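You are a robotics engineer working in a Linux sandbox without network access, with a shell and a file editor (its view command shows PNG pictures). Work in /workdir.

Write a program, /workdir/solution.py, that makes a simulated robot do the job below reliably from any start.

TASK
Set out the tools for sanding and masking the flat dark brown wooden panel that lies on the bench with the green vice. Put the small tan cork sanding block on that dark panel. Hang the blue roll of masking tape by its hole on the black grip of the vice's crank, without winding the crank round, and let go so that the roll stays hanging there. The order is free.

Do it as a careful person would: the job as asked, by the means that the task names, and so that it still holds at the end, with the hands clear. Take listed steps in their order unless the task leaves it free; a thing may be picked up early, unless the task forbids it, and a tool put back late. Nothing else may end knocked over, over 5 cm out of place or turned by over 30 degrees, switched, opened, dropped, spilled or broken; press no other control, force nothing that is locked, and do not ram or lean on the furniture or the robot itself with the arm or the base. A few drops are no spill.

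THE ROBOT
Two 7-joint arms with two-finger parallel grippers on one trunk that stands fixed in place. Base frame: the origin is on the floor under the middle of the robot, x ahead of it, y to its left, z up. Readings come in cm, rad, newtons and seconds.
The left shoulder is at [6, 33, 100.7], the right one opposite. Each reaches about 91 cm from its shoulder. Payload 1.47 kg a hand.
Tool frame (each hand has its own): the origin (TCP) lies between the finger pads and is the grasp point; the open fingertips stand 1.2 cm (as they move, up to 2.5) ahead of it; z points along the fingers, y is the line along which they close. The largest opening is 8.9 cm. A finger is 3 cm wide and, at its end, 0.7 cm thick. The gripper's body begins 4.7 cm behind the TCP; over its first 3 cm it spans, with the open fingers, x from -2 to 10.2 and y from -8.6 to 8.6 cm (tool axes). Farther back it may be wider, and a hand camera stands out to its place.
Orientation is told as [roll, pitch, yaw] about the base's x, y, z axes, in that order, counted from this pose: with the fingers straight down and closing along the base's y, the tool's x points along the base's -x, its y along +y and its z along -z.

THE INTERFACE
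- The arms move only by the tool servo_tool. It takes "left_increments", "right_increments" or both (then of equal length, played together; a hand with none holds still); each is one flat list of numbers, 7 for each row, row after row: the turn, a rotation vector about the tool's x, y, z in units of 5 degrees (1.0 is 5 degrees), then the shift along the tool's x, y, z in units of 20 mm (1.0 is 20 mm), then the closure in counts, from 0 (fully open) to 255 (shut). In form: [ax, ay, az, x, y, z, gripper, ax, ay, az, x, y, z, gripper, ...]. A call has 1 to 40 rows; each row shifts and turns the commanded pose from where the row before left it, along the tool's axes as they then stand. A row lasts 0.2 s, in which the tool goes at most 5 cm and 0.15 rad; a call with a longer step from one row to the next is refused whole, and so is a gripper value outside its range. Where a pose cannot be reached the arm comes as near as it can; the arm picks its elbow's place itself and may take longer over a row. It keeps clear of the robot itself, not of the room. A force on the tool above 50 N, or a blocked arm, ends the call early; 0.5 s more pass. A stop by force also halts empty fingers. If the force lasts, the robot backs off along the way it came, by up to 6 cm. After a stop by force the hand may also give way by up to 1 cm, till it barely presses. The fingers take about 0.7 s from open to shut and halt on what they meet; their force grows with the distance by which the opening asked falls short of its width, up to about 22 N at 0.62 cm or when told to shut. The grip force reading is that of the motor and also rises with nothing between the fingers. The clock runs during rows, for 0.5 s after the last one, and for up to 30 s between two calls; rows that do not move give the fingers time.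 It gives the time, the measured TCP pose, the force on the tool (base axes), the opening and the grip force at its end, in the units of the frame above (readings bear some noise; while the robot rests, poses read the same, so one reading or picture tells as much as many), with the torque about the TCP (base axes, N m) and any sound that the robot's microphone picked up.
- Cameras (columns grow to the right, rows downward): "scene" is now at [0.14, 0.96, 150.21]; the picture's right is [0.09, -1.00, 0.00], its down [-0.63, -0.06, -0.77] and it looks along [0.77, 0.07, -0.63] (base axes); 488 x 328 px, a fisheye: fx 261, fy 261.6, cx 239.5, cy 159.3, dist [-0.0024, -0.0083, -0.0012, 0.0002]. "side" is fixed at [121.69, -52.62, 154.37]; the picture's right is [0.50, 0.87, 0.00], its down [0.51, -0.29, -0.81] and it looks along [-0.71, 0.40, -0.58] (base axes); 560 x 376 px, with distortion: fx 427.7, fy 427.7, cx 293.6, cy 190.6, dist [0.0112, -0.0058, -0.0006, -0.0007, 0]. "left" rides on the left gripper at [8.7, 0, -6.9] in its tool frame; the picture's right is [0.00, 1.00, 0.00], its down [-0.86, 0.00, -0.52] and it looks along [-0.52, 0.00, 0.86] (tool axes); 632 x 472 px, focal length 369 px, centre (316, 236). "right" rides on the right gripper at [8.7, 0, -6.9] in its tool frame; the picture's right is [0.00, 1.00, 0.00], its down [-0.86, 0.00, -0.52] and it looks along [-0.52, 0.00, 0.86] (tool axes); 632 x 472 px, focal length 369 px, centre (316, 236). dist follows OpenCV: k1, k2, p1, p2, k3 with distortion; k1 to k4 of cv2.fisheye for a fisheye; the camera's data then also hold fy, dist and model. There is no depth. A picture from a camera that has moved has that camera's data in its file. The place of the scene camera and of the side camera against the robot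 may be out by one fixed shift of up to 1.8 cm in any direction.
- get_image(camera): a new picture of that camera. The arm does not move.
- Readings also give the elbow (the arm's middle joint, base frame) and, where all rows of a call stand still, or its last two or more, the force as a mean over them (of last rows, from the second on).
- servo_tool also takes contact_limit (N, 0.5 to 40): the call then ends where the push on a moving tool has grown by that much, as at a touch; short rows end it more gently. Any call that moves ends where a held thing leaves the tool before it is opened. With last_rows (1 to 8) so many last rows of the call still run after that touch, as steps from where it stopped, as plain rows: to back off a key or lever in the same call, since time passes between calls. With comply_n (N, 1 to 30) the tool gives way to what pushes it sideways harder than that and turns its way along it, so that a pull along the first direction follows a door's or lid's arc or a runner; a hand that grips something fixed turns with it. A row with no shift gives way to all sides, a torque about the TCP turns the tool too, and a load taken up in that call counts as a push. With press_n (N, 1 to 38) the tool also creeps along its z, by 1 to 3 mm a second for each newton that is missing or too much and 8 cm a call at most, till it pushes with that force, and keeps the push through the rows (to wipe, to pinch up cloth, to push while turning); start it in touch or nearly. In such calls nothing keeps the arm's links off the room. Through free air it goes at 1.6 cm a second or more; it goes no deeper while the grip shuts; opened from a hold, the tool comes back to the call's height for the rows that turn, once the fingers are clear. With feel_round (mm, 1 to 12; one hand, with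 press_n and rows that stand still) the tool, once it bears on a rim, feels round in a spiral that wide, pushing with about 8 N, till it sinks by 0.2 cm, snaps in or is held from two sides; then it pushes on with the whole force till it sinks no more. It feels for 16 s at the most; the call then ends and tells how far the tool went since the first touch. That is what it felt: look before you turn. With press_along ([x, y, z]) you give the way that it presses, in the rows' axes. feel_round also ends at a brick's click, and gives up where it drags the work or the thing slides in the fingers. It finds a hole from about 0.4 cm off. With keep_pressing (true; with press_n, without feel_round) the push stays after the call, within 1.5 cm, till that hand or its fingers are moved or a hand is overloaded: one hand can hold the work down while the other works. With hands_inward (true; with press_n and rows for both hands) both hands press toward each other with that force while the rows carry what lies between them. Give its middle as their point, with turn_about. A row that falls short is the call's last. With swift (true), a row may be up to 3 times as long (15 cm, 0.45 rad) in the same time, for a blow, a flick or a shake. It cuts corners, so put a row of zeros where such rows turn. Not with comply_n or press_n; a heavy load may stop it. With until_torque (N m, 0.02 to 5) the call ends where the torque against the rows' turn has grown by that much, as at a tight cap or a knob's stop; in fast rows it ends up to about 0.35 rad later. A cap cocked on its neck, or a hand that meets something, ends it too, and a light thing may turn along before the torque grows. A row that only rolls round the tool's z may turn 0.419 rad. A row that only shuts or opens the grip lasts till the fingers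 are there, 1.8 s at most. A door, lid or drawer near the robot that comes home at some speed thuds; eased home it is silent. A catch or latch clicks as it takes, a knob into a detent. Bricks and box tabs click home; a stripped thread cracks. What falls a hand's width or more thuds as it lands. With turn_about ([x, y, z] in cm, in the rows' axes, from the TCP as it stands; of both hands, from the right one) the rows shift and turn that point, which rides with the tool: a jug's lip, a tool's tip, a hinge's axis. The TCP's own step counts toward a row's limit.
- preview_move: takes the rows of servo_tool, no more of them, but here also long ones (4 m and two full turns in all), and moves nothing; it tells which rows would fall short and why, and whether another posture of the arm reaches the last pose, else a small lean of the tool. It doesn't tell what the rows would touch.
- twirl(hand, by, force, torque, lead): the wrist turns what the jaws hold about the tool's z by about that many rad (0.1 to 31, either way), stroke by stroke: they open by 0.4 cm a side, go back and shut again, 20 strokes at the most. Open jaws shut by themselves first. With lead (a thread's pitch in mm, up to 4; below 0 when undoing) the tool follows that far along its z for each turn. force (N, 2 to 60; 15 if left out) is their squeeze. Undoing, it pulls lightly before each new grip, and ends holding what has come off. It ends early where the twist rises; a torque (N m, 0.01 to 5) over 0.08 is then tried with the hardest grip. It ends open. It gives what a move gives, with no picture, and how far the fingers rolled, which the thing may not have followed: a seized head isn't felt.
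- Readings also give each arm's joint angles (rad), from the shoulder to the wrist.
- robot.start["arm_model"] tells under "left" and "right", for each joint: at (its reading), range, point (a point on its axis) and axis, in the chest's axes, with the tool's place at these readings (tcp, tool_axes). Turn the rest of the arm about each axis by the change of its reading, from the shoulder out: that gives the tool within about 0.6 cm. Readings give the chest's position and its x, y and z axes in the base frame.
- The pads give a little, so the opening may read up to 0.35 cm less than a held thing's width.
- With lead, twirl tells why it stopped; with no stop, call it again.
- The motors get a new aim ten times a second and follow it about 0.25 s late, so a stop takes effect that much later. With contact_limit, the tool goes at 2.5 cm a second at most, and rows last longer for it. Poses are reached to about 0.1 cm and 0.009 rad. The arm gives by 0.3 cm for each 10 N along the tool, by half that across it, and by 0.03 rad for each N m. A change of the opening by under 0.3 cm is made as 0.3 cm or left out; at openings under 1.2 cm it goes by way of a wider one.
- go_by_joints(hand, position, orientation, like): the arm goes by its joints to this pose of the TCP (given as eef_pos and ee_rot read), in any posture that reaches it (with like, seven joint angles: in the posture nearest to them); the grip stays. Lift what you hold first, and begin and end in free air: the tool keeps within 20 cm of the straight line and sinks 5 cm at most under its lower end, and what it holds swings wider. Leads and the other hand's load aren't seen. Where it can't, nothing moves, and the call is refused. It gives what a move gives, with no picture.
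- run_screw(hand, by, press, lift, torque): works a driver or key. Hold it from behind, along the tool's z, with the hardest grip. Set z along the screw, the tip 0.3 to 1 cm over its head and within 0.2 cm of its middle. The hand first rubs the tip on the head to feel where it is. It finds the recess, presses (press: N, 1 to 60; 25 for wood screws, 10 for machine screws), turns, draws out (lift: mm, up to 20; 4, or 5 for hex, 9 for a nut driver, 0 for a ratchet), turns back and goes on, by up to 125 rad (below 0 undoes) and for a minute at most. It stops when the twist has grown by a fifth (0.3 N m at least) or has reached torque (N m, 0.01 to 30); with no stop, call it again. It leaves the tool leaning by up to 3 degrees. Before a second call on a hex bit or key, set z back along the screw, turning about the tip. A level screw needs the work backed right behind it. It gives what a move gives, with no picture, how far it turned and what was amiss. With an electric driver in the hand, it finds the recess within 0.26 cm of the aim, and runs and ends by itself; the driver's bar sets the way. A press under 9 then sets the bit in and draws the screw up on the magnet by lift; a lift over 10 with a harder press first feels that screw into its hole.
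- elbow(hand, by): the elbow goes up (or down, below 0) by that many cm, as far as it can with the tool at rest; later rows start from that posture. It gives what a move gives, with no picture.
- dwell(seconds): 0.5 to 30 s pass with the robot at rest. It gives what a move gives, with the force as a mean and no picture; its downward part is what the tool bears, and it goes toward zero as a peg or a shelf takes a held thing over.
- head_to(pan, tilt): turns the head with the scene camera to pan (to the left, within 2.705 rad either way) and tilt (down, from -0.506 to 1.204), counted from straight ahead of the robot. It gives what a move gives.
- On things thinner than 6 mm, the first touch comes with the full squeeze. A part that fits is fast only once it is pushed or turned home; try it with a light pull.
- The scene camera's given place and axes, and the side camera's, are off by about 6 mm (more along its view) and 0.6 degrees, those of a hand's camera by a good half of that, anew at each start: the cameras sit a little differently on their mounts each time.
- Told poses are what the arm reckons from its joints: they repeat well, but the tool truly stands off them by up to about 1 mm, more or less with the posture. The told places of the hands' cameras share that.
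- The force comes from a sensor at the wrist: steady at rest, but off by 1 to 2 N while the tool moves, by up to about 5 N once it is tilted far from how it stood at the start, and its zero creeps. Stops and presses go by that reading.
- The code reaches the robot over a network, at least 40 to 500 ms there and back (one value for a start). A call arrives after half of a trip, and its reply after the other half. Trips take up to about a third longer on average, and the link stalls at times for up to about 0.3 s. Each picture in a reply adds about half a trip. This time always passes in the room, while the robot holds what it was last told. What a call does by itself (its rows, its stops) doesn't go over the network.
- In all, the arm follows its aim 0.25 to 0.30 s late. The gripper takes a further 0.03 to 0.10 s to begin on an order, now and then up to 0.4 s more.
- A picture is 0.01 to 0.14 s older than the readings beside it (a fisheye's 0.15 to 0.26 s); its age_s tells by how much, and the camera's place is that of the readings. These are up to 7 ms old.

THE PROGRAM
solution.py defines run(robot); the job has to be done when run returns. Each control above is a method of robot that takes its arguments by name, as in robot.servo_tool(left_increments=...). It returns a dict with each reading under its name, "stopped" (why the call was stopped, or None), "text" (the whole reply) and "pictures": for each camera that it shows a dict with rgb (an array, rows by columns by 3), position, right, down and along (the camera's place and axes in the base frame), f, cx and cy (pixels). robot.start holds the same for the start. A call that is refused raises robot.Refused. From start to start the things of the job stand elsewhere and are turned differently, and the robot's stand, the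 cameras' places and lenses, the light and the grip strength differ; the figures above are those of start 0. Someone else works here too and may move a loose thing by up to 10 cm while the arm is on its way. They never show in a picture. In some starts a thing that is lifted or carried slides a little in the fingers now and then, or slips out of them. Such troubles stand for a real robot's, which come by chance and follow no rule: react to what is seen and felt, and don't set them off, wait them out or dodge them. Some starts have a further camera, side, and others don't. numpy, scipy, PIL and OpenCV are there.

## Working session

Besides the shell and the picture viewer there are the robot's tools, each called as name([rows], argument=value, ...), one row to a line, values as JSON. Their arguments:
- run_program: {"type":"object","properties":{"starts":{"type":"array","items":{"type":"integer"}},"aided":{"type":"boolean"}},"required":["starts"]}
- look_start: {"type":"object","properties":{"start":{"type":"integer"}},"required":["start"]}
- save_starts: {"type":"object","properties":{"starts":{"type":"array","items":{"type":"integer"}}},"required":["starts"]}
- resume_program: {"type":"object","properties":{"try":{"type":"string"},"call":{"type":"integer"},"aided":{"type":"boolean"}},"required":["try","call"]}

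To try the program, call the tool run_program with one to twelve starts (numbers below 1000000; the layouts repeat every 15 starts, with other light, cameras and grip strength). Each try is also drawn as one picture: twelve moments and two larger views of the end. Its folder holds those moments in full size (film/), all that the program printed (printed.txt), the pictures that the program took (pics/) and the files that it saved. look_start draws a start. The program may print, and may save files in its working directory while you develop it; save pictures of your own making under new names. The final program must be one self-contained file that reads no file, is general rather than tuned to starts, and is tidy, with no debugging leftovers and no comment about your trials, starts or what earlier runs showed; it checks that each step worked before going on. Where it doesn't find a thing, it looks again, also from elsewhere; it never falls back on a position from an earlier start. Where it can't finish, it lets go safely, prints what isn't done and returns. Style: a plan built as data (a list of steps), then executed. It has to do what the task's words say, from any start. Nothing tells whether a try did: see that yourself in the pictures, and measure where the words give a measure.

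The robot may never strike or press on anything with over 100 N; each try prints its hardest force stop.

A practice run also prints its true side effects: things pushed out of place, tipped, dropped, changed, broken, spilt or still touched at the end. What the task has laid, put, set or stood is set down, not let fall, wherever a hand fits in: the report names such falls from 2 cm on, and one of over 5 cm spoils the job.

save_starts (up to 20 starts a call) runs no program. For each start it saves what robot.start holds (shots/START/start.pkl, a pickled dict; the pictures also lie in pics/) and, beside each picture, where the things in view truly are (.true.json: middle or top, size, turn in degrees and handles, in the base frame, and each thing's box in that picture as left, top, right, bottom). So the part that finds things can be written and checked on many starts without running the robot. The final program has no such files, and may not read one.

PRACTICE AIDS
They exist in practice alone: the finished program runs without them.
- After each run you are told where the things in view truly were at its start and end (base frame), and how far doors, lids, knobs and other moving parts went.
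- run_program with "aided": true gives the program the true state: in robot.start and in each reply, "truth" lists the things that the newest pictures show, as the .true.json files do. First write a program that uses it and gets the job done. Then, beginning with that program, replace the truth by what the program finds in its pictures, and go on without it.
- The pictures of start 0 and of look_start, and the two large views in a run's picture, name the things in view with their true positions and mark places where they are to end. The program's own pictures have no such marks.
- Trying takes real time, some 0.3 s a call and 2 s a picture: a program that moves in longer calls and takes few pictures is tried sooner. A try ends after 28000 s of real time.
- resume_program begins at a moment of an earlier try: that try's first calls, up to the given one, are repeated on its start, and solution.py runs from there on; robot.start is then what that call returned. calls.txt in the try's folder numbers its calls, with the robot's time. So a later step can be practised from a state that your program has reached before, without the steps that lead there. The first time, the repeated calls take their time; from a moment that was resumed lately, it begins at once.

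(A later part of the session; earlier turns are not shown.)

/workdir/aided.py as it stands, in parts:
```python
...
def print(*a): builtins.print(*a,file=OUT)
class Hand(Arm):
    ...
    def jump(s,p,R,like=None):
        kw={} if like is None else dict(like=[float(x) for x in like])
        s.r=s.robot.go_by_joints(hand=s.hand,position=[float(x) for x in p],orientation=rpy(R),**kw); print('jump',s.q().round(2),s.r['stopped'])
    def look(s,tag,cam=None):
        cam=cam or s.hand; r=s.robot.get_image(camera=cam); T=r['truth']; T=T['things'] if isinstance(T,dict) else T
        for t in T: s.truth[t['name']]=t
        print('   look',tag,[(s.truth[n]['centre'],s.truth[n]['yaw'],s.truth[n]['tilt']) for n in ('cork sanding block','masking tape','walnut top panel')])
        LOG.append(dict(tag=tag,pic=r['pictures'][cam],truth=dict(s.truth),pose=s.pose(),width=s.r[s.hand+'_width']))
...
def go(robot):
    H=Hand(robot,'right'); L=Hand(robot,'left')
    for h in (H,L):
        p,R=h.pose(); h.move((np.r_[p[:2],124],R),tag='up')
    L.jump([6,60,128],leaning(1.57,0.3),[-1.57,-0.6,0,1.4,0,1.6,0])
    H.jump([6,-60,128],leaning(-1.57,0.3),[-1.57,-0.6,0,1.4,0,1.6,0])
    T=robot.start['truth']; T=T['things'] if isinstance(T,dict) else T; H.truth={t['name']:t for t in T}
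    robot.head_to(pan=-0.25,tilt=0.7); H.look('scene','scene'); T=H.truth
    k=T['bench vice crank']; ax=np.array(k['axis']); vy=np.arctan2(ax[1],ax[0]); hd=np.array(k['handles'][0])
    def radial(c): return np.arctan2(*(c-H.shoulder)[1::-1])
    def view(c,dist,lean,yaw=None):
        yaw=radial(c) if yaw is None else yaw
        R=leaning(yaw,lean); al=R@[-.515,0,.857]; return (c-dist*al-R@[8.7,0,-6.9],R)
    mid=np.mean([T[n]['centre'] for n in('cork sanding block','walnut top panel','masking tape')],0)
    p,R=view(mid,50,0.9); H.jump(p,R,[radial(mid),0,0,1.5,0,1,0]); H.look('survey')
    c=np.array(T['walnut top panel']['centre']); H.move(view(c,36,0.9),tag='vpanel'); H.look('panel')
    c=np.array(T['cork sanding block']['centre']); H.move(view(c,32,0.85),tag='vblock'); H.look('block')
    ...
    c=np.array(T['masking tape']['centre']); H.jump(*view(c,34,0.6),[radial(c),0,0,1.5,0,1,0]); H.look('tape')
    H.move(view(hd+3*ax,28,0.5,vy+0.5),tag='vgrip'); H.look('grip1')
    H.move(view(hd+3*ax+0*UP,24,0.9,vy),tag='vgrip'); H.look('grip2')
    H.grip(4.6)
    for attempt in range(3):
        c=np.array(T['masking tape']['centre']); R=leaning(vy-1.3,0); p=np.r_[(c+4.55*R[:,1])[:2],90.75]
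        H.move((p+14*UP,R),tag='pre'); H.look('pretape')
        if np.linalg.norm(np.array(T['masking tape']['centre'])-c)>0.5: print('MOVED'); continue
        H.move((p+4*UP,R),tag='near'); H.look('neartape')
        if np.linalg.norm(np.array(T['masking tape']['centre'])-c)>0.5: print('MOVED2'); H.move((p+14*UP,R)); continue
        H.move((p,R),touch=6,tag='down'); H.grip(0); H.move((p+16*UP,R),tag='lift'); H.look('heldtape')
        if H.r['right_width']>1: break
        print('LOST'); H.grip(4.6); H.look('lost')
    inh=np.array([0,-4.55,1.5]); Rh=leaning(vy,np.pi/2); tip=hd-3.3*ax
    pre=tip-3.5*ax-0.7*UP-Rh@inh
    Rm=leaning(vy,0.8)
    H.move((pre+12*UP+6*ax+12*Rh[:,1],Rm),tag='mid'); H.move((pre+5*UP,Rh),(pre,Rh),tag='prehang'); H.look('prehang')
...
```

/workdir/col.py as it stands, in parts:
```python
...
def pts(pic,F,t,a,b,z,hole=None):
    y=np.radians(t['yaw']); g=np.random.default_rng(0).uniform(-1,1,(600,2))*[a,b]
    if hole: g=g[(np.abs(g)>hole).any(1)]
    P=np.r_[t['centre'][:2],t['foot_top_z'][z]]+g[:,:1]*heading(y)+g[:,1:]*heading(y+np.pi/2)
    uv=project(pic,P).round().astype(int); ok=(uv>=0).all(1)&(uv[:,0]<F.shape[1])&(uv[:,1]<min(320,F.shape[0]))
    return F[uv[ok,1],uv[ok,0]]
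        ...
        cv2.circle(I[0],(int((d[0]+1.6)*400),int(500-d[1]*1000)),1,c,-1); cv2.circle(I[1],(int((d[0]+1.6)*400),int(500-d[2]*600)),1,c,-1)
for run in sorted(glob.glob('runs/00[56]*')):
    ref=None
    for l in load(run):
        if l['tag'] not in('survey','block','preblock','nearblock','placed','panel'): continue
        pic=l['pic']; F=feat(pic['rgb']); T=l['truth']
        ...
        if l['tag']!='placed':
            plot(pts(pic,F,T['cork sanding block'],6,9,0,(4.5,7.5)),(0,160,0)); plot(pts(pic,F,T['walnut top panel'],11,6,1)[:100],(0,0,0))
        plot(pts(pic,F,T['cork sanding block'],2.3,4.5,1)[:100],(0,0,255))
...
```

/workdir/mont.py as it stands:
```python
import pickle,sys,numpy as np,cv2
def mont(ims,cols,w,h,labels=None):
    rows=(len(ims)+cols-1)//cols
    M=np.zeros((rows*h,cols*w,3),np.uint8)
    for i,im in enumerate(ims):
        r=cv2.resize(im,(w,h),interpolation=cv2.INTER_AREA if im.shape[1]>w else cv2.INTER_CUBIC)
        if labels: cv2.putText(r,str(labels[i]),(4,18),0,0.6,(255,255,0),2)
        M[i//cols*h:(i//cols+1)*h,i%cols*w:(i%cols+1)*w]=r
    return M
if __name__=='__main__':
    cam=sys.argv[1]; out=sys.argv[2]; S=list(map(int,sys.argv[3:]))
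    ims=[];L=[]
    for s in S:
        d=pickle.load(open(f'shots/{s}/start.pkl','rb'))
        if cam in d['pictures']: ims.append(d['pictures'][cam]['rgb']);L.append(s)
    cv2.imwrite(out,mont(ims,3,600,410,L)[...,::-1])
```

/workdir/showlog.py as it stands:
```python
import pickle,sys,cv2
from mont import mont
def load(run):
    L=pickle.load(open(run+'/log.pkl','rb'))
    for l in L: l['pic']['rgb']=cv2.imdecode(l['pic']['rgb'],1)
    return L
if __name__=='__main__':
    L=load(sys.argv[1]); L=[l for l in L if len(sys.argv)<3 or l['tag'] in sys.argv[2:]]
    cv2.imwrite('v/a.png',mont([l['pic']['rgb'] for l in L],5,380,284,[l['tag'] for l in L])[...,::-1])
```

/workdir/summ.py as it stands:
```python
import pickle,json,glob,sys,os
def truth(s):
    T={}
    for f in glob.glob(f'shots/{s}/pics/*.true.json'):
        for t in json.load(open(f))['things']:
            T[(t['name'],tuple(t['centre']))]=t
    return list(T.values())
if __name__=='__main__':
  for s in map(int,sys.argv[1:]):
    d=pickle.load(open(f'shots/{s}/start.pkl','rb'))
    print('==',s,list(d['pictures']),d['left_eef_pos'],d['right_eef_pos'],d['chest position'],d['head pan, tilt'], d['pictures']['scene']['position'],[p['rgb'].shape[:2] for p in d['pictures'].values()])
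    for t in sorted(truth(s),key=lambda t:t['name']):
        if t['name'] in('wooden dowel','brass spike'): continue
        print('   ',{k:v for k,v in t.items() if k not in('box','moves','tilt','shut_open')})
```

View /workdir/v/a.png

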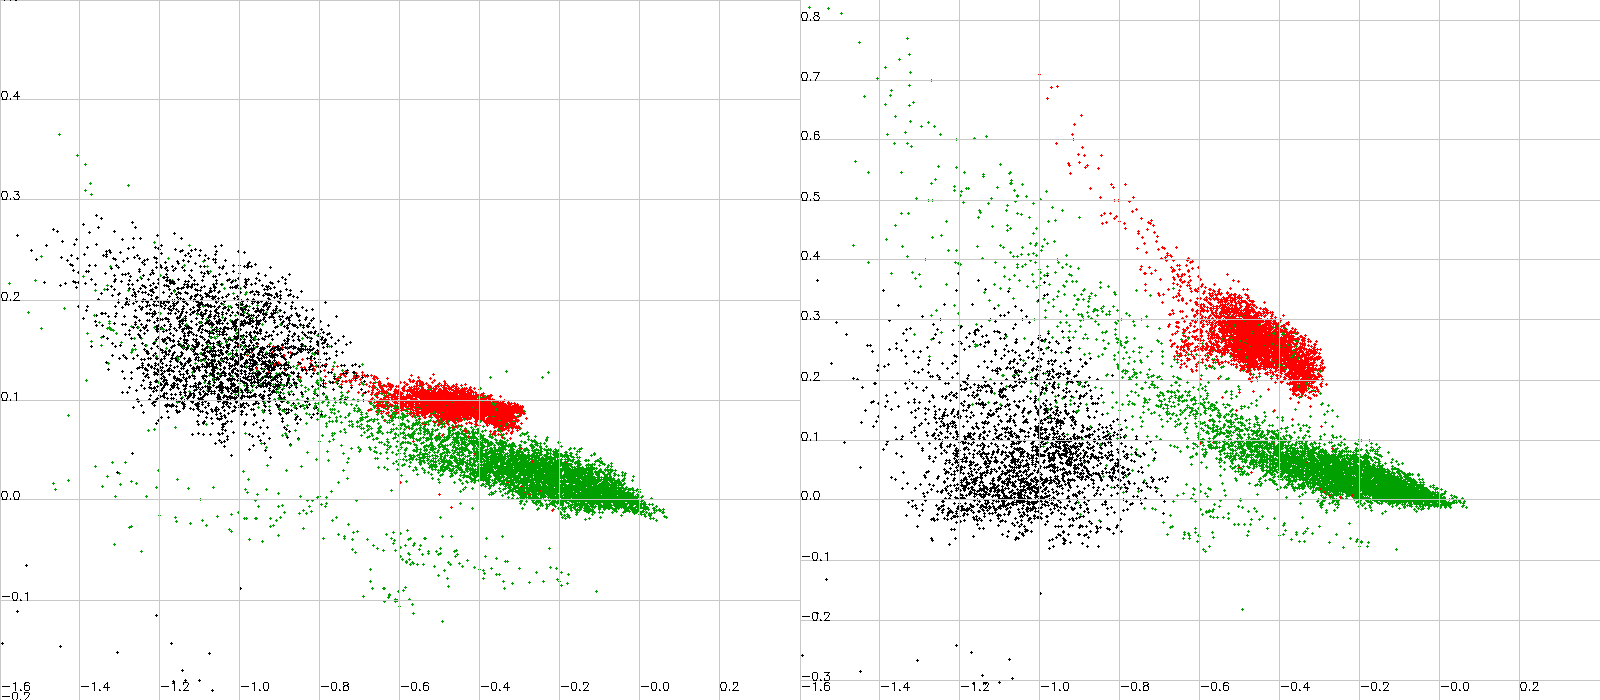

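```bash
cd /workdir; cat > p0_head.py <<'E'
"""Put the cork sanding block on the dark panel and hang the roll of masking tape on the grip of the vice's crank.

Lengths are in cm and angles in rad, in the robot's base frame.  The job is the list PLAN at the end of this file.
"""
from collections import namedtuple
from itertools import product

import cv2
import numpy as np
from scipy.spatial.transform import Rotation

# The workshop's things.
BENCH_Z = 88.0
BLOCK_SIZE = np.array([11.0, 6.2, 3.4])
PANEL_SIZE = np.array([26.0, 16.0, 1.8])
ROLL_RADIUS, ROLL_CORE, ROLL_HOLE, ROLL_WIDTH = 5.4, 4.0, 3.75, 2.5
GRIP_RADIUS, GRIP_LENGTH, GRIP_HEIGHT = 1.1, 7.0, 12.0

# The robot's hands.
OPEN = 8.88
CAMERA_PLACE = np.array([8.7, 0.0, -6.9])
CAMERA_ALONG = np.array([-0.515, 0.0, 0.857])
UP = np.array([0.0, 0.0, 1.0])


class Trouble(Exception):
    """A step did not work."""


# ---------------------------------------------------------------- geometry

class Pose(namedtuple("Pose", "p R")):
    """A place p and axes R (as columns)."""

    def points(self, local):
        return np.asarray(local) @ self.R.T + self.p

    def local(self, points):
        return (np.asarray(points) - self.p) @ self.R

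    def times(self, other):
        return Pose(self.points(other.p), self.R @ other.R)

    def inverse(self):
        return Pose(-self.p @ self.R, self.R.T)

    def shifted(self, by):
        return Pose(self.p + by, self.R)

    def towards(self, other, share):
        return Pose(self.p + share * (other.p - self.p), self.R @ turn(share * turn_of(self.R.T @ other.R)))

    def gap(self, other):
        """The distance and the angle to another pose."""
        return np.linalg.norm(other.p - self.p), np.linalg.norm(turn_of(self.R.T @ other.R))


def turn(vector):
    return cv2.Rodrigues(np.asarray(vector, float))[0]


def turn_of(R):
    return Rotation.from_matrix(R).as_rotvec()


def unit(v):
    return np.asarray(v, float) / np.linalg.norm(v)


def heading(yaw):
    return np.array([np.cos(yaw), np.sin(yaw), 0.0])


def yaw_of(v):
    return np.arctan2(v[1], v[0])


def at_height(p, z):
    return np.array([p[0], p[1], z])


def leaning(yaw, lean):
    """Tool axes with the camera on the side of yaw and the fingers raised that way from straight down by lean."""
    z = np.sin(lean) * heading(yaw) - np.cos(lean) * UP
    x = np.cos(lean) * heading(yaw) + np.sin(lean) * UP
    return np.column_stack([x, np.cross(z, x), z])


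def ramp(value, zero, one):
    return np.clip((value - zero) / (one - zero), 0, 1)


def corners(size):
    return np.array(list(product(*[(-s / 2, s / 2) for s in size])))


def circle(radius, z, count=40):
    a = np.linspace(0, 2 * np.pi, count, endpoint=False)
    return np.column_stack([radius * np.cos(a), radius * np.sin(a), np.full(count, z)])


def cylinder(radius, length):
    return np.vstack([circle(radius, -length / 2), circle(radius, length / 2)])


def fingertip(opening):
    """How far the fingertips stand ahead of the TCP."""
    return np.interp(opening, [2.0, 4.0, 6.1, 7.5, OPEN], [2.5, 2.4, 2.05, 1.7, 1.2])


def finger_parts(opening):
    """The fingers' tips, pads and knuckles as convex sets of points in the tool frame."""
    pad, tip = opening / 2, fingertip(opening)
    knuckle = np.interp(opening, [2.0, OPEN], [5.9, 8.5])
    profiles = [(1.5, [(pad, tip), (pad + 0.65, tip), (pad, tip - 1.0), (pad + 0.65, tip - 1.0)]),
                (1.5, [(pad, tip - 1.0), (pad + 1.2, tip - 1.0), (pad, tip - 4.3), (pad + 1.3, tip - 4.3)]),
                (1.4, [(pad, tip - 4.3), (pad + 1.5, tip - 4.6), (min(pad, 2.0), -4.7), (pad + 1.5, -4.7)]),
                (0.7, [(pad + 1.3, tip - 4.3), (knuckle, tip - 6.7), (knuckle, tip - 7.9), (5.0, -8.0)])]
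    return [np.array([(x, side * y, z) for x in (-half, half) for y, z in profile])
            for side in (-1, 1) for half, profile in profiles]

E
cat > p1_vision.py <<'E'

# ---------------------------------------------------------------- seeing

Shape = namedtuple("Shape", "colour hull hole")
BLOCK = Shape("block", corners(BLOCK_SIZE), None)
PANEL = Shape("walnut", corners(PANEL_SIZE), None)
ROLL = Shape("blue", cylinder(ROLL_RADIUS, ROLL_WIDTH), circle(ROLL_CORE, ROLL_WIDTH / 2))
GRIP = Shape("black", cylinder(GRIP_RADIUS, GRIP_LENGTH)[:, [2, 0, 1]], None)

Fit = namedtuple("Fit", "pose support seen")


class Grid:
    """Square cells on a level plane; rows run along x and columns along y."""

    def __init__(self, middle, half, cell):
        self.cell, self.origin = cell, np.asarray(middle[:2], float) - half
        steps = np.arange(int(2 * half / cell) + 1) * cell
        self.xy = np.stack(np.meshgrid(steps, steps, indexing="ij"), -1) + self.origin

    def points(self, z):
        return np.dstack([self.xy, np.full(self.xy.shape[:2], z)])

    def cells(self, points):
        index = np.rint((np.asarray(points)[..., :2] - self.origin) / self.cell).astype(int)
        index = np.clip(index, 0, len(self.xy) - 1)
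        return index[..., 0], index[..., 1]


def convex_mask(size, outlines, grow=0):
    mask = np.zeros(size, np.uint8)
    for outline in outlines:
        cv2.fillConvexPoly(mask, cv2.convexHull(np.clip(outline, -5e3, 5e3).round().astype(np.int32)), 1)
    return cv2.dilate(mask, np.ones((2 * grow + 1,) * 2, np.uint8)) > 0


class View:
    """A picture with its camera, and maps (0 to 1) of where it shows each material."""

    def __init__(self, picture, bench_tone=None, hand=None, opening=OPEN):
        self.picture = picture
        self.eye = np.array(picture["position"], float)
        self.axes = np.column_stack([picture["right"], picture["down"], picture["along"]])
        self.size = picture["rgb"].shape[:2]
        fingers = [] if hand is None else [self.project(hand.points(part)) for part in finger_parts(opening)]
        self.maps = {"clear": (~convex_mask(self.size, fingers, 16)).astype(np.float32)}
        blur = 0.6 if hand is None else 1.0
        log = np.log(cv2.GaussianBlur(picture["rgb"].astype(np.float32), (0, 0), blur) + 4)
        tone = np.dstack([log[..., 1], log[..., 0] - log[..., 1], log[..., 1] - log[..., 2]])
        self.bench_tone = self.measure_bench(tone) if bench_tone is None else bench_tone
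        self.add_materials(tone)

    def measure_bench(self, tone):
        """The bench top's brightness and two colour ratios: the commonest light warm tone within reach."""
        spots = Grid([30, 0], 75, 1.0).points(BENCH_Z)
        tones = self.sample(tone, spots)[self.sample("clear", spots) > 0.99]
        warm = tones[(tones[:, 1] > 0.05) & (tones[:, 1] < 0.4) & (tones[:, 2] > 0.08) & (tones[:, 2] < 0.55)]
        if len(warm) < 200:
            raise Trouble("the bench is not in view")
        return np.median(warm[warm[:, 0] > np.percentile(warm[:, 0], 95) - 0.25], axis=0).astype(np.float32)

    def add_materials(self, tone):
        """Red and yellow are counted from the colour that the bench has in a shadow of the same depth."""
        light, red, yellow = np.moveaxis(tone - self.bench_tone, -1, 0)
        blue = ramp(-red - yellow, 0.55, 0.85) * ramp(-yellow, 0.35, 0.55)
        green = ramp(-red, 0.3, 0.5) * ramp(yellow, -0.45, -0.3)
        neutral = ramp(np.abs(red + 0.15), 0.3, 0.2) * ramp(np.abs(yellow + 0.2), 0.5, 0.35)
        shade = np.clip(-light, 0, 1.3)
        red, yellow = red - 0.12 * shade, yellow - 0.38 * shade ** 2
        block = ramp(yellow + np.clip(red - 0.1, 0, 1), 0.05, 0.15) * ramp(light, -0.08, -0.2) * ramp(red, -0.12, -0.06)
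        self.maps.update(
            blue=blue, green=green, block=block,
            cork=block * ramp(yellow, 0.5, 0.35) * ramp(red, 0.25, 0.15) * ramp(light, -1.2, -0.95),
            walnut=ramp(light, -0.4, -0.65) * ramp(yellow - red, 0.0, -0.15) * ramp(red, -0.2, -0.1) * ramp(red, 0.5, 0.35),
            black=ramp(light, -0.65, -0.95) * np.maximum(neutral, ramp(light, -2.2, -2.6) * (1 - green)),
            bright=np.maximum.reduce([blue, ramp(red, 0.35, 0.55), ramp(yellow, 0.5, 0.7)]),
            bench=ramp(np.abs(yellow), 0.1 + 0.1 * shade, 0.06 + 0.1 * shade) * ramp(np.abs(red), 0.09, 0.05))

    def project(self, points):
        pic = self.picture
        x, y, z = np.moveaxis((np.asarray(points) - self.eye) @ self.axes, -1, 0)
        if pic.get("model") == "fisheye":
            across = np.hypot(x, y) + 1e-9
            angle = np.arctan2(across, z)
            scale = np.where(angle < 1.4, angle * np.polyval([*pic["dist"][::-1], 1], angle ** 2), 10) / across
        else:
            scale = 1 / np.maximum(z, 1e-3)
        return np.stack([pic["cx"] + pic["f"] * x * scale, pic["cy"] + pic.get("fy", pic["f"]) * y * scale], -1)

    def read(self, name, pixels):
        image = self.maps[name] if isinstance(name, str) else name
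        return cv2.remap(image, np.clip(pixels, -9, 9999).astype(np.float32), None, cv2.INTER_LINEAR)

    def sample(self, name, points):
        """A map's values where these points (rows by columns by 3) are seen; 0 outside the picture."""
        return self.read(name, self.project(points))

    def outline(self, shape, pose):
        """Points (in the shape's frame) on the border of its colour, and the outward direction in the picture."""
        hull = shape.hull[cv2.convexHull(self.project(pose.points(shape.hull)).astype(np.float32), returnPoints=False)[:, 0]]
        loops = [(hull, 1)]
        if shape.hole is not None:
            loops.append((shape.hole * [1, 1, np.sign(pose.local(self.eye)[2])], -1))
        points, normals = [], []
        for loop, outward in loops:
            loop = np.vstack([loop, loop[:1]])
            way = np.r_[0, np.cumsum(np.linalg.norm(np.diff(loop, axis=0), axis=1))]
            here, ahead = (np.column_stack([np.interp((np.arange(72) + lead) * way[-1] / 72, way, c) for c in loop.T])
                           for lead in (0.5, 0.6))
            pixels = self.project(pose.points(here))
            normal = (self.project(pose.points(ahead)) - pixels)[:, ::-1] * [1, -1]
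            normal /= np.linalg.norm(normal, axis=1, keepdims=True) + 1e-9
            points.append(here)
            normals.append(normal * outward * np.sign(np.sum(normal * (pixels - pixels.mean(0)))))
        return np.vstack(points), np.vstack(normals)

    def edges(self, shape, pose, span):
        """For each outline point: the border nearby (in pixels, outward), how clear it is and whether it is in sight."""
        points, normals = self.outline(shape, pose)
        scale = self.picture["f"] / np.linalg.norm(pose.p - self.eye)
        reach, width = int(span * scale) + 2, int(np.clip(0.3 * scale, 2, 6))
        steps = np.arange(-reach - width, reach + width) + 0.5
        pixels = self.project(pose.points(points))[:, None] + steps[:, None] * normals[:, None]
        sums = [np.cumsum(np.pad(self.read(name, pixels), ((0, 0), (1, 0))), 1) / width for name in (shape.colour, "clear")]
        clear = sums[1][:, 2 * width:] - sums[1][:, :-2 * width] > 1.98
        drop = (2 * sums[0][:, width:-width] - sums[0][:, :-2 * width] - sums[0][:, 2 * width:]) * clear
        offsets = np.arange(-reach, reach + 1)
        best = np.argmax(drop * (1 - 0.3 * np.abs(offsets) / reach), 1)
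        return points, normals / scale, offsets[best] / scale, drop[np.arange(len(best)), best], clear[:, reach]


def fit_outline(views, shape, guess, slack, spans=(1.5, 1.0, 0.6, 0.4, 0.3)):
    """Lays the shape's outline on the borders in the views.

    slack tells how far the guess may be out: three shifts along and three turns about the shape's own axes.
    """
    slack, change = np.asarray(slack, float), np.zeros(6)

    def posed(by):
        return guess.times(Pose(by[:3] * slack[:3], turn(by[3:] * slack[3:])))

    for span in spans:
        found = [view.edges(shape, posed(change), span) for view in views]
        offset, clearness, in_sight = (np.concatenate([f[i] for f in found]) for i in (2, 3, 4))

        def across(by):
            pose = posed(by)
            return np.concatenate([np.sum(v.project(pose.points(f[0])) * f[1], 1) for v, f in zip(views, found)])

        target = across(change) + offset
        for _ in range(3):
            now = across(change)
            slope = np.column_stack([across(change + 1e-3 * e) - now for e in np.eye(6)]) / 1e-3
            weight = ramp(clearness, 0.2, 0.6) / (1 + ((target - now) / (0.4 * span)) ** 2) / 0.3 ** 2
            change = change + np.linalg.solve(slope.T @ (slope * weight[:, None]) + np.eye(6),
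                                              slope.T @ (weight * (target - now)) - change)
    agrees = in_sight & (clearness > 0.3) & (np.abs(target - across(change)) < 0.3)
    return Fit(posed(change), agrees.sum() / max(in_sight.sum(), 1), in_sight.mean())


def box_mask(x, y, x_range, half_width):
    return (x > x_range[0]) & (x < x_range[1]) & (np.abs(y) < half_width)


def best_matches(view, grid, z, pattern, half, yaws, count=3):
    """Searches the level plane z for a pattern: (map, region, weight) for places x, y in the pattern's frame."""
    spots = grid.points(z)
    clear = view.sample("clear", spots)
    local = Grid([0, 0], np.ceil(half / grid.cell) * grid.cell + 1e-6, grid.cell).xy
    layers, scores = {}, []
    for yaw in yaws:
        score = 0
        for name, region, weight in pattern(local @ heading(yaw)[:2], local @ heading(yaw + np.pi / 2)[:2]):
            if name not in layers:
                layers[name] = view.sample(name, spots) * clear + 0.4 * (1 - clear)
            score = score + cv2.filter2D(layers[name], -1, np.float32(region * weight / region.sum()))
        scores.append(score)
    top, which = np.max(scores, 0), np.argmax(scores, 0)
    matches = []
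    for _ in range(count):
        cell = np.unravel_index(np.argmax(top), top.shape)
        matches.append((top[cell], Pose(spots[cell], turn(yaws[which[cell]] * UP))))
        top[np.linalg.norm(grid.xy - grid.xy[cell], axis=-1) < 4] = -1
    return matches


def slab_pattern(name, size):
    def pattern(x, y):
        out = np.maximum(np.abs(x) - size[0] / 2, np.abs(y) - size[1] / 2)
        return [(name, out < -0.2, 1.0), (name, (out > 0.4) & (out < 2.0), -1.0)]
    return pattern


def roll_pattern(x, y):
    r = np.hypot(x, y)
    return [("blue", (r > ROLL_CORE + 0.2) & (r < ROLL_RADIUS - 0.2), 1.0),
            ("blue", r < ROLL_HOLE - 0.5, -0.6), ("blue", (r > ROLL_RADIUS + 1) & (r < ROLL_RADIUS + 2.5), -0.6)]


def crank_pattern(x, y):
    """The black grip with the green jaws behind it."""
    grip = box_mask(x, y, (-GRIP_LENGTH / 2, GRIP_LENGTH / 2), GRIP_RADIUS)
    return [("black", grip, 0.5), ("black", box_mask(x, y, (-5.5, 2.5), 3.0) & ~grip, -0.4),
            ("green", box_mask(x, y, (7.5, 10.0), 5.0), 0.3), ("green", box_mask(x, y, (18.5, 21.0), 4.0), 0.2),
            ("green", box_mask(x, y, (-8.0, 0.0), 8.0) & (np.abs(y) > 3), -0.3)]


Sought = namedtuple("Sought", "shape pattern half height yaws")
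SOUGHT = {
    "block": Sought(BLOCK, slab_pattern("cork", BLOCK_SIZE), 9, BLOCK_SIZE[2], np.arange(18) * np.pi / 18),
    "panel": Sought(PANEL, slab_pattern("walnut", PANEL_SIZE), 18, PANEL_SIZE[2], np.arange(30) * np.pi / 30),
    "roll": Sought(ROLL, roll_pattern, 8, ROLL_WIDTH, [0.0]),
}


def find_lying(view, name, near, within, floor=BENCH_Z):
    """The pose of a thing that lies flat at the height floor, or None."""
    shape, pattern, half, height, yaws = SOUGHT[name]
    grid = Grid(near, within + half, 0.4 if within < 30 else 0.6)
    best, merit = None, 0
    for score, top in best_matches(view, grid, floor + height, pattern, half, yaws):
        if score > 0.35:
            fit = fit_outline([view], shape, top.shifted(-height / 2 * UP), [2, 2, 0, 0, 0, 0.2])
            if fit.seen > 0.4 and fit.support > 0.55 and score + fit.support > max(merit, 1.1):
                best, merit = fit.pose, score + fit.support
    return best


def find_vice(view):
    """The middle of the largest green thing that stands at bench height within reach, or None."""
    grid = Grid([20, 0], 85, 1.0)
    green = cv2.GaussianBlur(view.sample("green", grid.points(BENCH_Z + GRIP_HEIGHT / 2)), (0, 0), 5)
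    cell = np.unravel_index(np.argmax(green), green.shape)
    return at_height(grid.xy[cell], BENCH_Z + GRIP_HEIGHT / 2) if green[cell] > 0.35 else None


def find_grip(view, vice):
    """The pose of the crank's grip, with x towards the vice, or None."""
    yaws = yaw_of(vice) + np.radians(np.arange(-90, 91, 5))
    fits = [fit_outline([view], GRIP, pose, [1, 1, 0, 0, 0, 0.1], (0.8, 0.6, 0.4, 0.3))
            for score, pose in best_matches(view, Grid(vice, 45, 0.4), BENCH_Z + GRIP_HEIGHT, crank_pattern, 22, yaws)
            if score > 0.45]
    return next((fit.pose for fit in fits if fit.seen > 0.6 and fit.support > 0.5), None)

E
cat > ev.py <<'E'
import glob,sys,time,pickle
exec(open('p0_head.py').read()+open('p1_vision.py').read())
from showlog import load
from mont import mont
np.set_printoptions(precision=2,suppress=True,linewidth=200)
N={'block':'cork sanding block','panel':'walnut top panel','roll':'masking tape'}
def err(pose,t,name):
    if pose is None: return 'NONE'
    e=(pose.p-t['centre']).round(1)
    if name=='roll': return str(e[:2])
    y=np.degrees(yaw_of(pose.R[:,0]))-t['yaw']-(90 if name=='block' else 0)
    return f"{e[:2]} {(y+90)%180-90:.0f}"
if __name__=='__main__':
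  for run in sorted(glob.glob('runs/00[56]*')):
    ref={}; out=[]
    for l in load(run):
        pic=l['pic']; T=l['truth']; tag=l['tag']; sc='model' in pic
        want={'scene':['block','panel','roll','vice'],'survey':['block','panel','roll'],'panel':['panel'],'block':['block'],'preblock':['block'],'nearblock':['block'],'placed':['block','panel'],'tape':['roll'],'pretape':['roll'],'neartape':['roll'],'grip1':['grip'],'grip2':['grip']}.get(tag)
        if not want: continue
        v=View(pic,ref.get(sc),None if sc else Pose(*l['pose']),l['width']); ref[sc]=v.bench_tone; s=tag+':'
        h=np.array(T['bench vice crank']['handles'][0])
        for n in want:
            if n=='vice': p=find_vice(v); s+=f" vice {None if p is None else p-h}"
            elif n=='grip': p=find_grip(v,h+[14,0,-6]); s+=f" {None if p is None else ((p.p-h).round(1),round(np.degrees(yaw_of(p.R[:,0]))))}".replace('array','')
            else:
                t=T[N[n]]; p=find_lying(v,n,[40,0] if tag in('scene','survey') else t['centre'],75 if tag in('scene','survey') else 12,t['foot_top_z'][0]); s+=f" {n[0]} {err(p,t,n)}"
        out.append(s)
    print(run,' | '.join(out),'\n')
E
time python3 ev.py
```

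```text
runs/005_start1 scene: b [ 2.2 -0.1] 1 p [ 1.9 -0.5] -0 r NONE vice [15.5 -1.  -6. ] | survey: b NONE p [ 0.1 -0.1] -0 r [ 0.2 -0.1] | panel: p [ 0.2 -0.2] -0 | block: b [ 0.3 -0.1] -0 | preblock: b [ 0.1 -0.2] -0 | placed: b NONE p [ 0.1 -0.2] -0 | tape: r [ 0.2 -0. ] | grip1: (([ 2.3, -0. ,  0. ]), 0) | grip2: (([ 0.6, -0.1,  0. ]), 0) | pretape: r [-0.2 -0.3] 

runs/006_start0 scene: b [ 2.2 -0.6] -2 p NONE r NONE vice [-3.5 40.  -6. ] | survey: b [-0.3  0.2] -4 p [-0.9  0.9] 0 r [-0.7 -0.2] | panel: p [-0.8  0.6] 0 | block: b NONE | preblock: b NONE | nearblock: b [-1.2 -0.6] 5 | preblock: b NONE | nearblock: b NONE | placed: b NONE p NONE | tape: r [-0.8 -0.1] | grip1: (([ 1.5, -0. ,  0. ]), 1) | grip2: (([-0.5,  0.2,  0. ]), -1) | pretape: r [-0.   0.6] | neartape: r [0.1 0.5] 

runs/006_start10 scene: b [3.  0.2] -2 p NONE r [2.1 0.2] vice [15.5  0.  -6. ] | survey: b [-0.2  0.3] 1 p [-0.7  0.3] -0 r [-0.5  0.3] | panel: p [-0.5  0.4] -0 | block: b [-0.4  0.2] -0 | preblock: b [-0.5  0.2] 0 | nearblock: b [-0.5  0.2] 0 | placed: b [-0.6  0.4] -1 p [-0.5  0.3] -0 | tape: r [-0.5  0.2] | grip1: (([1.8, 0.1, 0. ]), 1) | grip2: (([-0.1,  0.2,  0. ]), 0) | pretape: r [0.2 0.2] | neartape: r NONE 

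runs/006_start12 scene: b [1.7 0.4] 1 p [ 1.6 -0. ] 1 r NONE vice [14.5 -1.  -6. ] | survey: b [ 0.3 -0.5] 4 p [-0.3 -0.4] -0 r [ 0.2 -0.4] | panel: p [-0.2 -0.2] 0 | block: b [ 0.2 -0.4] -0 | preblock: b NONE | nearblock: b NONE | placed: b [-0.4  0.1] 0 p [-0.3 -0.4] -0 | tape: r [ 0.  -0.3] | grip1: (([ 0.2, -0.3,  0. ]), 0) | grip2: (([-0. , -0.2,  0. ]), -1) | pretape: r [-0.3  0.1] | neartape: r [-0.5  0.2] | pretape: r [-0.3  0.2] | pretape: r [-0.3  0.1] | neartape: r [-0.3  0. ] 

runs/006_start2 scene: b [ 2.1 -0.1] -3 p [ 1.3 -0.1] -1 r [ 1.6 -0. ] vice [15.5  0.  -6. ] | survey: b [ 0.  -0.1] 0 p [-0.4 -0. ] -0 r [-0.2 -0.2] | panel: p [-0.3 -0.1] -1 | block: b [-0. -0.] 2 | preblock: b [-0.2  0. ] -0 | nearblock: b NONE | placed: b [-0.   0.1] 1 p [-0.3 -0. ] -0 | tape: r [-0.1 -0.1] | grip1: (([ 0.1, -0.1,  0. ]), 0) | grip2: (([0.3, 0. , 0. ]), 0) | pretape: r [-0.1  0.1] | neartape: r [-0.   0.1] 

runs/006_start4 scene: b [ 0.6 -1.9] 2 p NONE r [ 0.6 -1.5] vice [19.3 28.4 -6. ] 

runs/006_start5 scene: b [1.  0.3] 1 p [0.8 0.3] 1 r [0.6 0.3] vice [-4.5 35.  -6. ] | survey: b NONE p [0.1 0.2] -0 r [ 0.3 -0.1] | panel: p [ 0.1 -0.3] 0 | block: b [ 0.4 -0.2] 2 | preblock: b NONE | nearblock: b [ 0.2 -0.2] 1 | preblock: b [ 0.3 -0.3] -2 | nearblock: b NONE | preblock: b [ 0.3 -0.2] 2 | nearblock: b NONE | placed: b NONE p [ 0.5 -0.2] 1 | tape: r [ 0.2 -0.1] | grip1: (([ 1.7, -0.1,  0. ]), 1) | grip2: (([ 0.2, -0.2,  0. ]), 1) | pretape: r [-0.3 -0.1] | neartape: r [-0.4 -0.2] 

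real	0m21.792s
user	0m21.466s
sys	0m0.262s
```

```bash
cd /workdir; cat > dbg.py <<'E'
from ev import *
def tpose(t,n):
    return Pose(np.array(t['centre'],float),turn(np.radians(t['yaw']+(90 if n=='block' else 0))*UP))
def draw(v,shape,pose,span=0.3,name=None):
    im=v.picture['rgb'].copy(); m=v.maps[name or shape.colour]*(0.4+0.6*v.maps['clear']); m=np.dstack([m*255]*3).astype(np.uint8)
    if pose is not None:
        P,Nn,off,cl,ins=v.edges(shape,pose,span); uv=v.project(pose.points(P))
        for u,c,i,o in zip(uv,cl,ins,off):
            for I in(im,m): cv2.circle(I,tuple(int(x) for x in np.clip(u,-99,999).round()),1,(0,0,255) if not i else (0,255,0) if c>0.3 and abs(o)<0.3 else (255,0,0),-1)
    return im,m
def views(run):
    ref={}
    for l in load(run):
        pic=l['pic']; sc='model' in pic
        try: v=View(pic,ref.get(sc),None if sc else Pose(*l['pose']),l['width'])
        except Trouble: continue
        ref[sc]=v.bench_tone; yield l,v
if __name__=='__main__':
  ims=[]
  for a in sys.argv[1:]:
    run,tag,n=a.split(':')
    for l,v in views(glob.glob('runs/'+run)[0]):
        if l['tag']==tag:
            if n=='grip':
                k=l['truth']['bench vice crank']; ims+=draw(v,GRIP,Pose(np.array(k['handles'][0])+0.2*np.array(k['axis']),turn(yaw_of(k['axis'])*UP)))
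            elif n in N:
                t=l['truth'][N[n]]; shape,pattern,half,height,yaws=SOUGHT[n]
                M=best_matches(v,Grid(t['centre'],12+half,0.4),t['foot_top_z'][0]+height,pattern,half,yaws)
                f=fit_outline([v],shape,M[0][1].shifted(-height/2*UP),[2,2,0,0,0,0.2]); print(a,[round(float(m[0]),2) for m in M],err(M[0][1],t,n),err(f.pose,t,n),f[1:],v.bench_tone)
                ims+=draw(v,shape,f.pose)
            else: ims+=draw(v,None,None,name=n)
            if tag=='scene': ims[-2:]=[i[50:250,20:320] for i in ims[-2:]]
            break
  cv2.imwrite('v/a.png',mont(ims,4,480,358)[...,::-1])
E
python3 dbg.py 006_start0:preblock:block 006_start12:nearblock:block 006_start5:survey:block 006_start2:nearblock:block 006_start0:scene:panel 006_start12:scene:roll 006_start5:scene:green 006_start10:grip1:grip
```

```text
006_start0:preblock:block [0.96, 0.46, 0.39] [-0.6 -0.2] -1 [-0.9 -0.7] 3 (np.float64(0.4722222222222222), np.float64(1.0)) [5.3  0.19 0.26]
006_start12:nearblock:block [0.91, 0.37, 0.36] [ 0.2 -0.2] 3 [-0.2 -0.3] 1 (np.float64(0.4583333333333333), np.float64(1.0)) [5.26 0.19 0.26]
006_start5:survey:block [0.96, 0.49, 0.48] [-0.2 -0.2] 1 [ 0.4 -0.2] 4 (np.float64(0.5277777777777778), np.float64(1.0)) [5.17 0.17 0.28]
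006_start2:nearblock:block [0.91, 0.46, 0.35] [-0.2 -0.2] -3 [0.1 0.2] -2 (np.float64(0.5), np.float64(1.0)) [5.3  0.2  0.26]
006_start0:scene:panel [0.83, 0.63, 0.63] [ 3.6 -0.8] 0 [ 3.4 -1.2] 1 (np.float64(0.5), np.float64(1.0)) [5.15 0.24 0.31]
006_start12:scene:roll [0.8, 0.16, 0.15] [0.8 0.4] [1.1 0.4] (np.float64(0.5138888888888888), np.float64(1.0)) [5.03 0.19 0.28]
```

View /workdir/v/a.png

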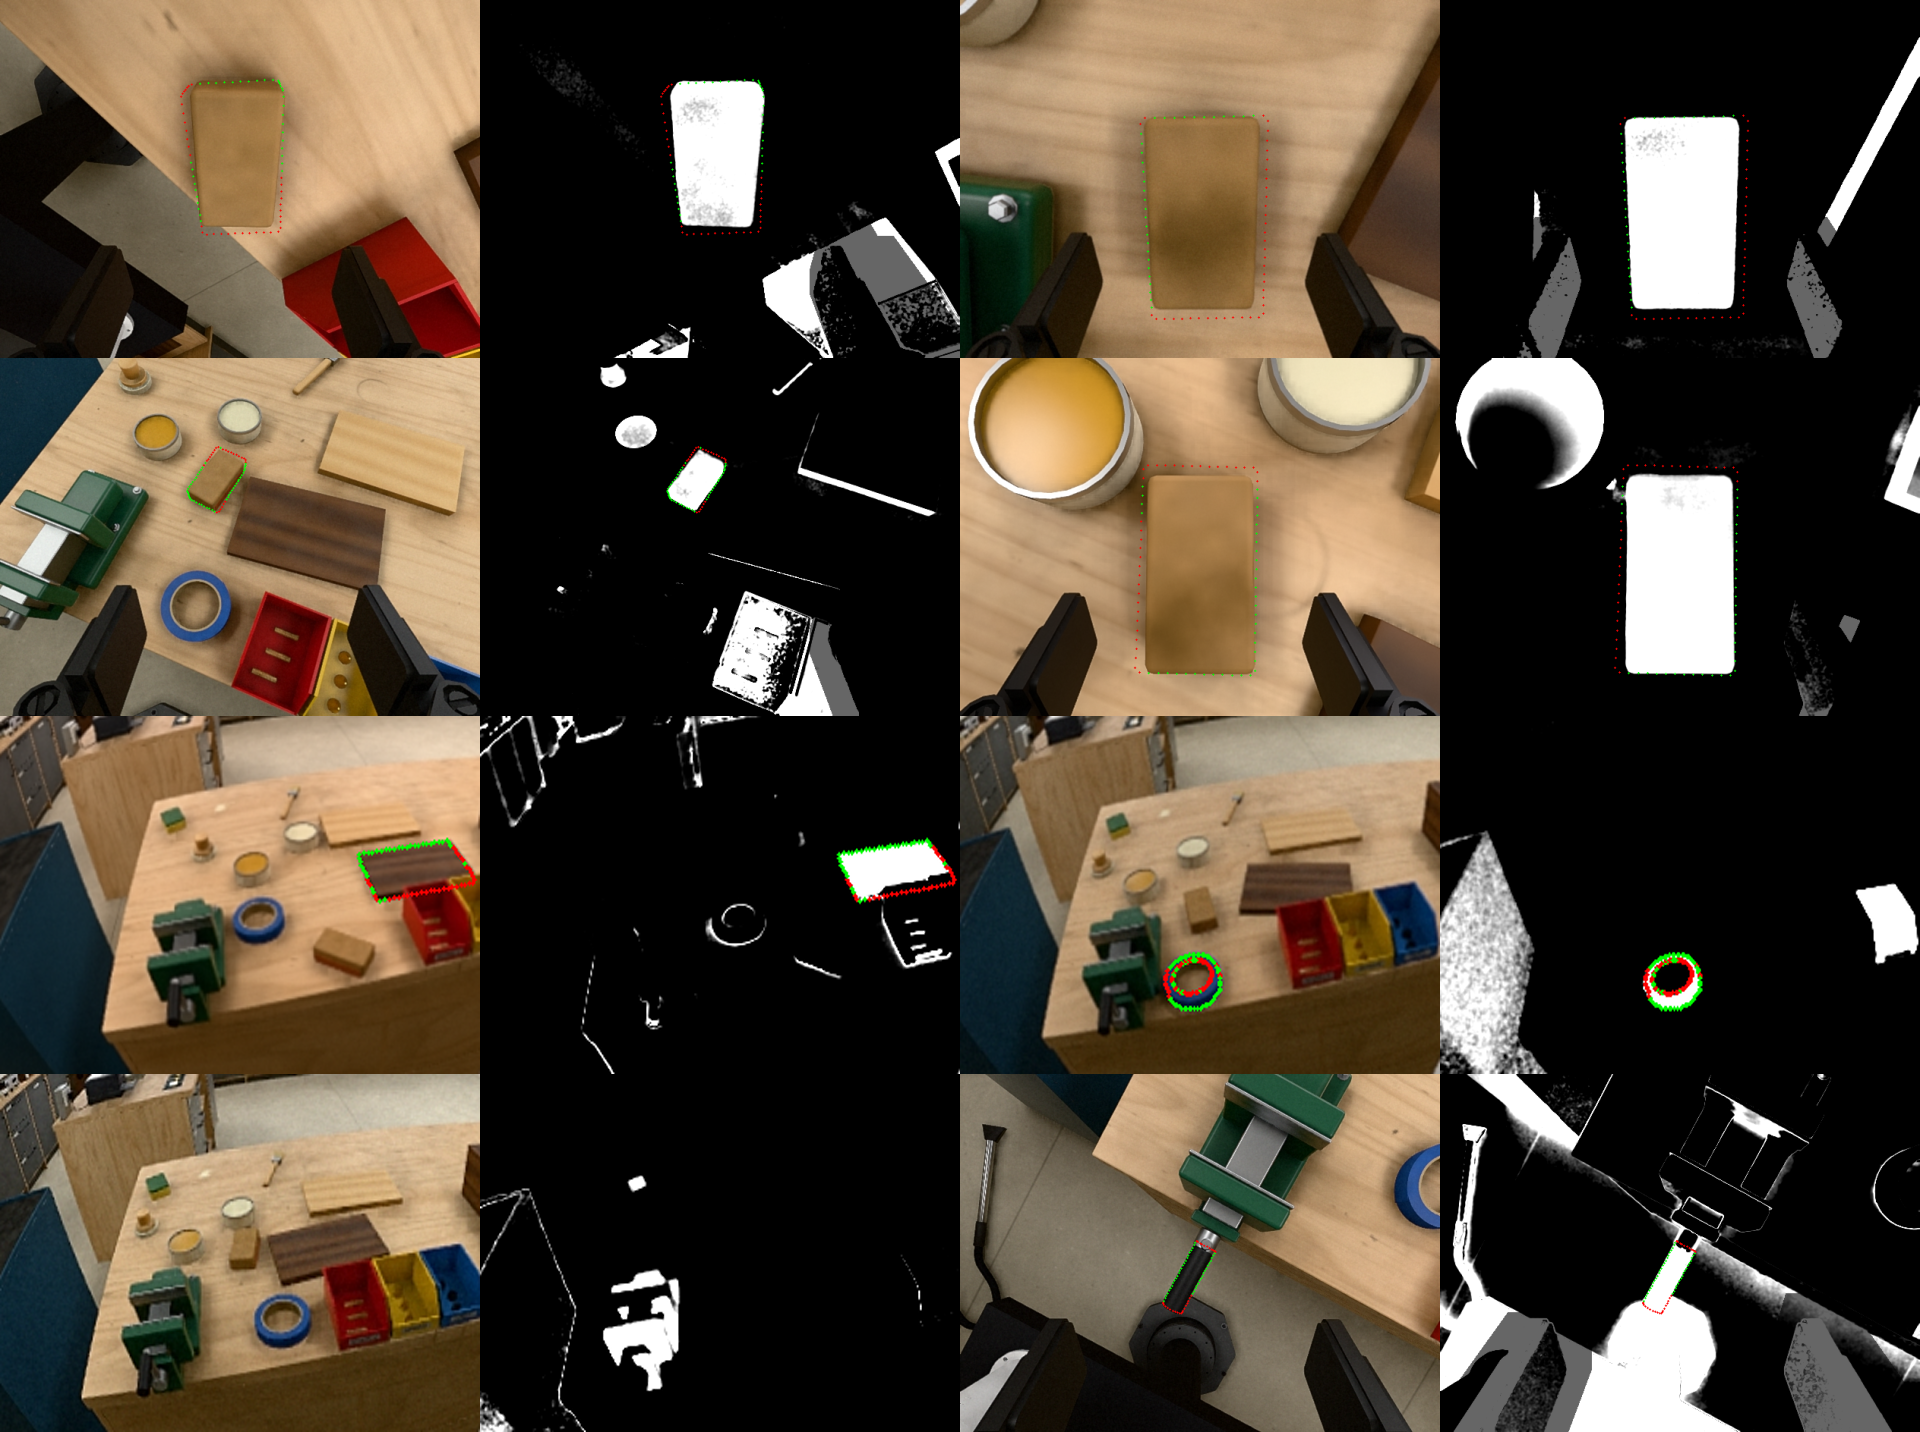

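```bash
cd /workdir; python3 - <<'E'
s=open('p1_vision.py').read()
s=s.replace('''Shape = namedtuple("Shape", "colour hull hole")
BLOCK = Shape("block", corners(BLOCK_SIZE), None)
PANEL = Shape("walnut", corners(PANEL_SIZE), None)
ROLL = Shape("blue", cylinder(ROLL_RADIUS, ROLL_WIDTH), circle(ROLL_CORE, ROLL_WIDTH / 2))
GRIP = Shape("black", cylinder(GRIP_RADIUS, GRIP_LENGTH)[:, [2, 0, 1]], None)
''','''Shape = namedtuple("Shape", "colour hulls hole")
BLOCK = Shape("block", [np.vstack([corners(BLOCK_SIZE - [0.8, 0.7, 0]), corners(BLOCK_SIZE - [0.2, 0.1, 0.8])])], None)
PANEL = Shape("walnut", [corners(PANEL_SIZE)], None)
ROLL = Shape("blue", [cylinder(ROLL_RADIUS, ROLL_WIDTH)], circle(ROLL_CORE, ROLL_WIDTH / 2))
GRIP = Shape("black", [cylinder(GRIP_RADIUS, GRIP_LENGTH)[:, [2, 0, 1]]], None)
OPEN_FINGERS = Shape("dark", [finger_parts(OPEN)[i] for i in (0, 1, 4, 5)], None)
''')
s=s.replace('''        hull = shape.hull[cv2.convexHull(self.project(pose.points(shape.hull)).astype(np.float32), returnPoints=False)[:, 0]]
        loops = [(hull, 1)]
''','''        loops = [(hull[cv2.convexHull(np.float32(self.project(pose.points(hull))), returnPoints=False)[:, 0]], 1)
                 for hull in shape.hulls]
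''')
s=s.replace("ramp(yellow, -0.45, -0.3)","ramp(yellow, -0.25, -0.12)")
s=s.replace("blue=blue, green=green, block=block,","blue=blue, green=green, block=block, dark=ramp(light, -0.6, -1.2),")
s=s.replace("""    agrees = in_sight & (clearness > 0.3) & (np.abs(target - across(change)) < 0.3)""","""    blur = 2 * np.linalg.norm(guess.p - views[0].eye) / views[0].picture["f"]
    agrees = in_sight & (clearness > 0.3) & (np.abs(target - across(change)) < max(0.3, blur))""")
open('p1_vision.py','w').write(s)
E
cat > cal.py <<'E'
from dbg import *
import summ
from kin import pose_of
ims=[]
def fingers(pic,tone,hand):
    v=View(pic,tone); f=fit_outline([v],OPEN_FINGERS,hand,[.5,.5,.5,0,0,0],(1.0,0.6,0.3,0.15,0.1)); return v,f,hand.local(f.pose.p)
if __name__=='__main__':
  for run in sorted(glob.glob('runs/00[56]*')):
    D=[]
    for l,v in views(run):
        if 'model' in l['pic'] or l['width']<8.8: continue
        v,f,d=fingers(l['pic'],v.bench_tone,Pose(*l['pose'])); D.append([*d,f.support])
        if l['tag']=='preblock' and len(ims)<4: ims+=draw(v,OPEN_FINGERS,f.pose,0.1)
    if D: D=np.array(D); print(run,np.median(D,0),D.std(0),np.abs(D-np.median(D,0)).max(0),D[:,3])
  cv2.imwrite('v/a.png',mont([i[280:] for i in ims],2,948,288)[...,::-1])
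E
python3 cal.py
```

```text
runs/005_start1 [0.15 0.1  0.02 0.46] [0.03 0.03 0.03 0.09] [0.06 0.06 0.05 0.21] [0.51 0.53 0.41 0.51 0.48 0.26 0.34 0.45]
runs/006_start0 [-0.71 -0.27  0.05  0.36] [0.43 0.17 0.08 0.12] [1.29 0.56 0.18 0.28] [0.4  0.47 0.4  0.14 0.35 0.2  0.3  0.08 0.37 0.36 0.43]
runs/006_start10 [-0.04 -0.23 -0.68  0.47] [0.14 0.11 0.13 0.09] [0.3  0.24 0.31 0.2 ] [0.55 0.41 0.47 0.48 0.51 0.39 0.27 0.35 0.54]
runs/006_start12 [-0.21  0.13  0.13  0.39] [0.04 0.02 0.04 0.05] [0.09 0.05 0.06 0.1 ] [0.49 0.38 0.3  0.39 0.42 0.39 0.31 0.38 0.41]
runs/006_start2 [-0.17 -0.04 -0.06  0.49] [0.12 0.05 0.09 0.05] [0.32 0.12 0.22 0.08] [0.51 0.57 0.41 0.49 0.51 0.42 0.42 0.42 0.5 ]
runs/006_start5 [-0.11  0.25  0.34  0.44] [0.05 0.03 0.08 0.12] [0.1  0.07 0.27 0.33] [0.53 0.47 0.3  0.36 0.4  0.51 0.51 0.51 0.51 0.51 0.51 0.11 0.34 0.25 0.39 0.41]
```

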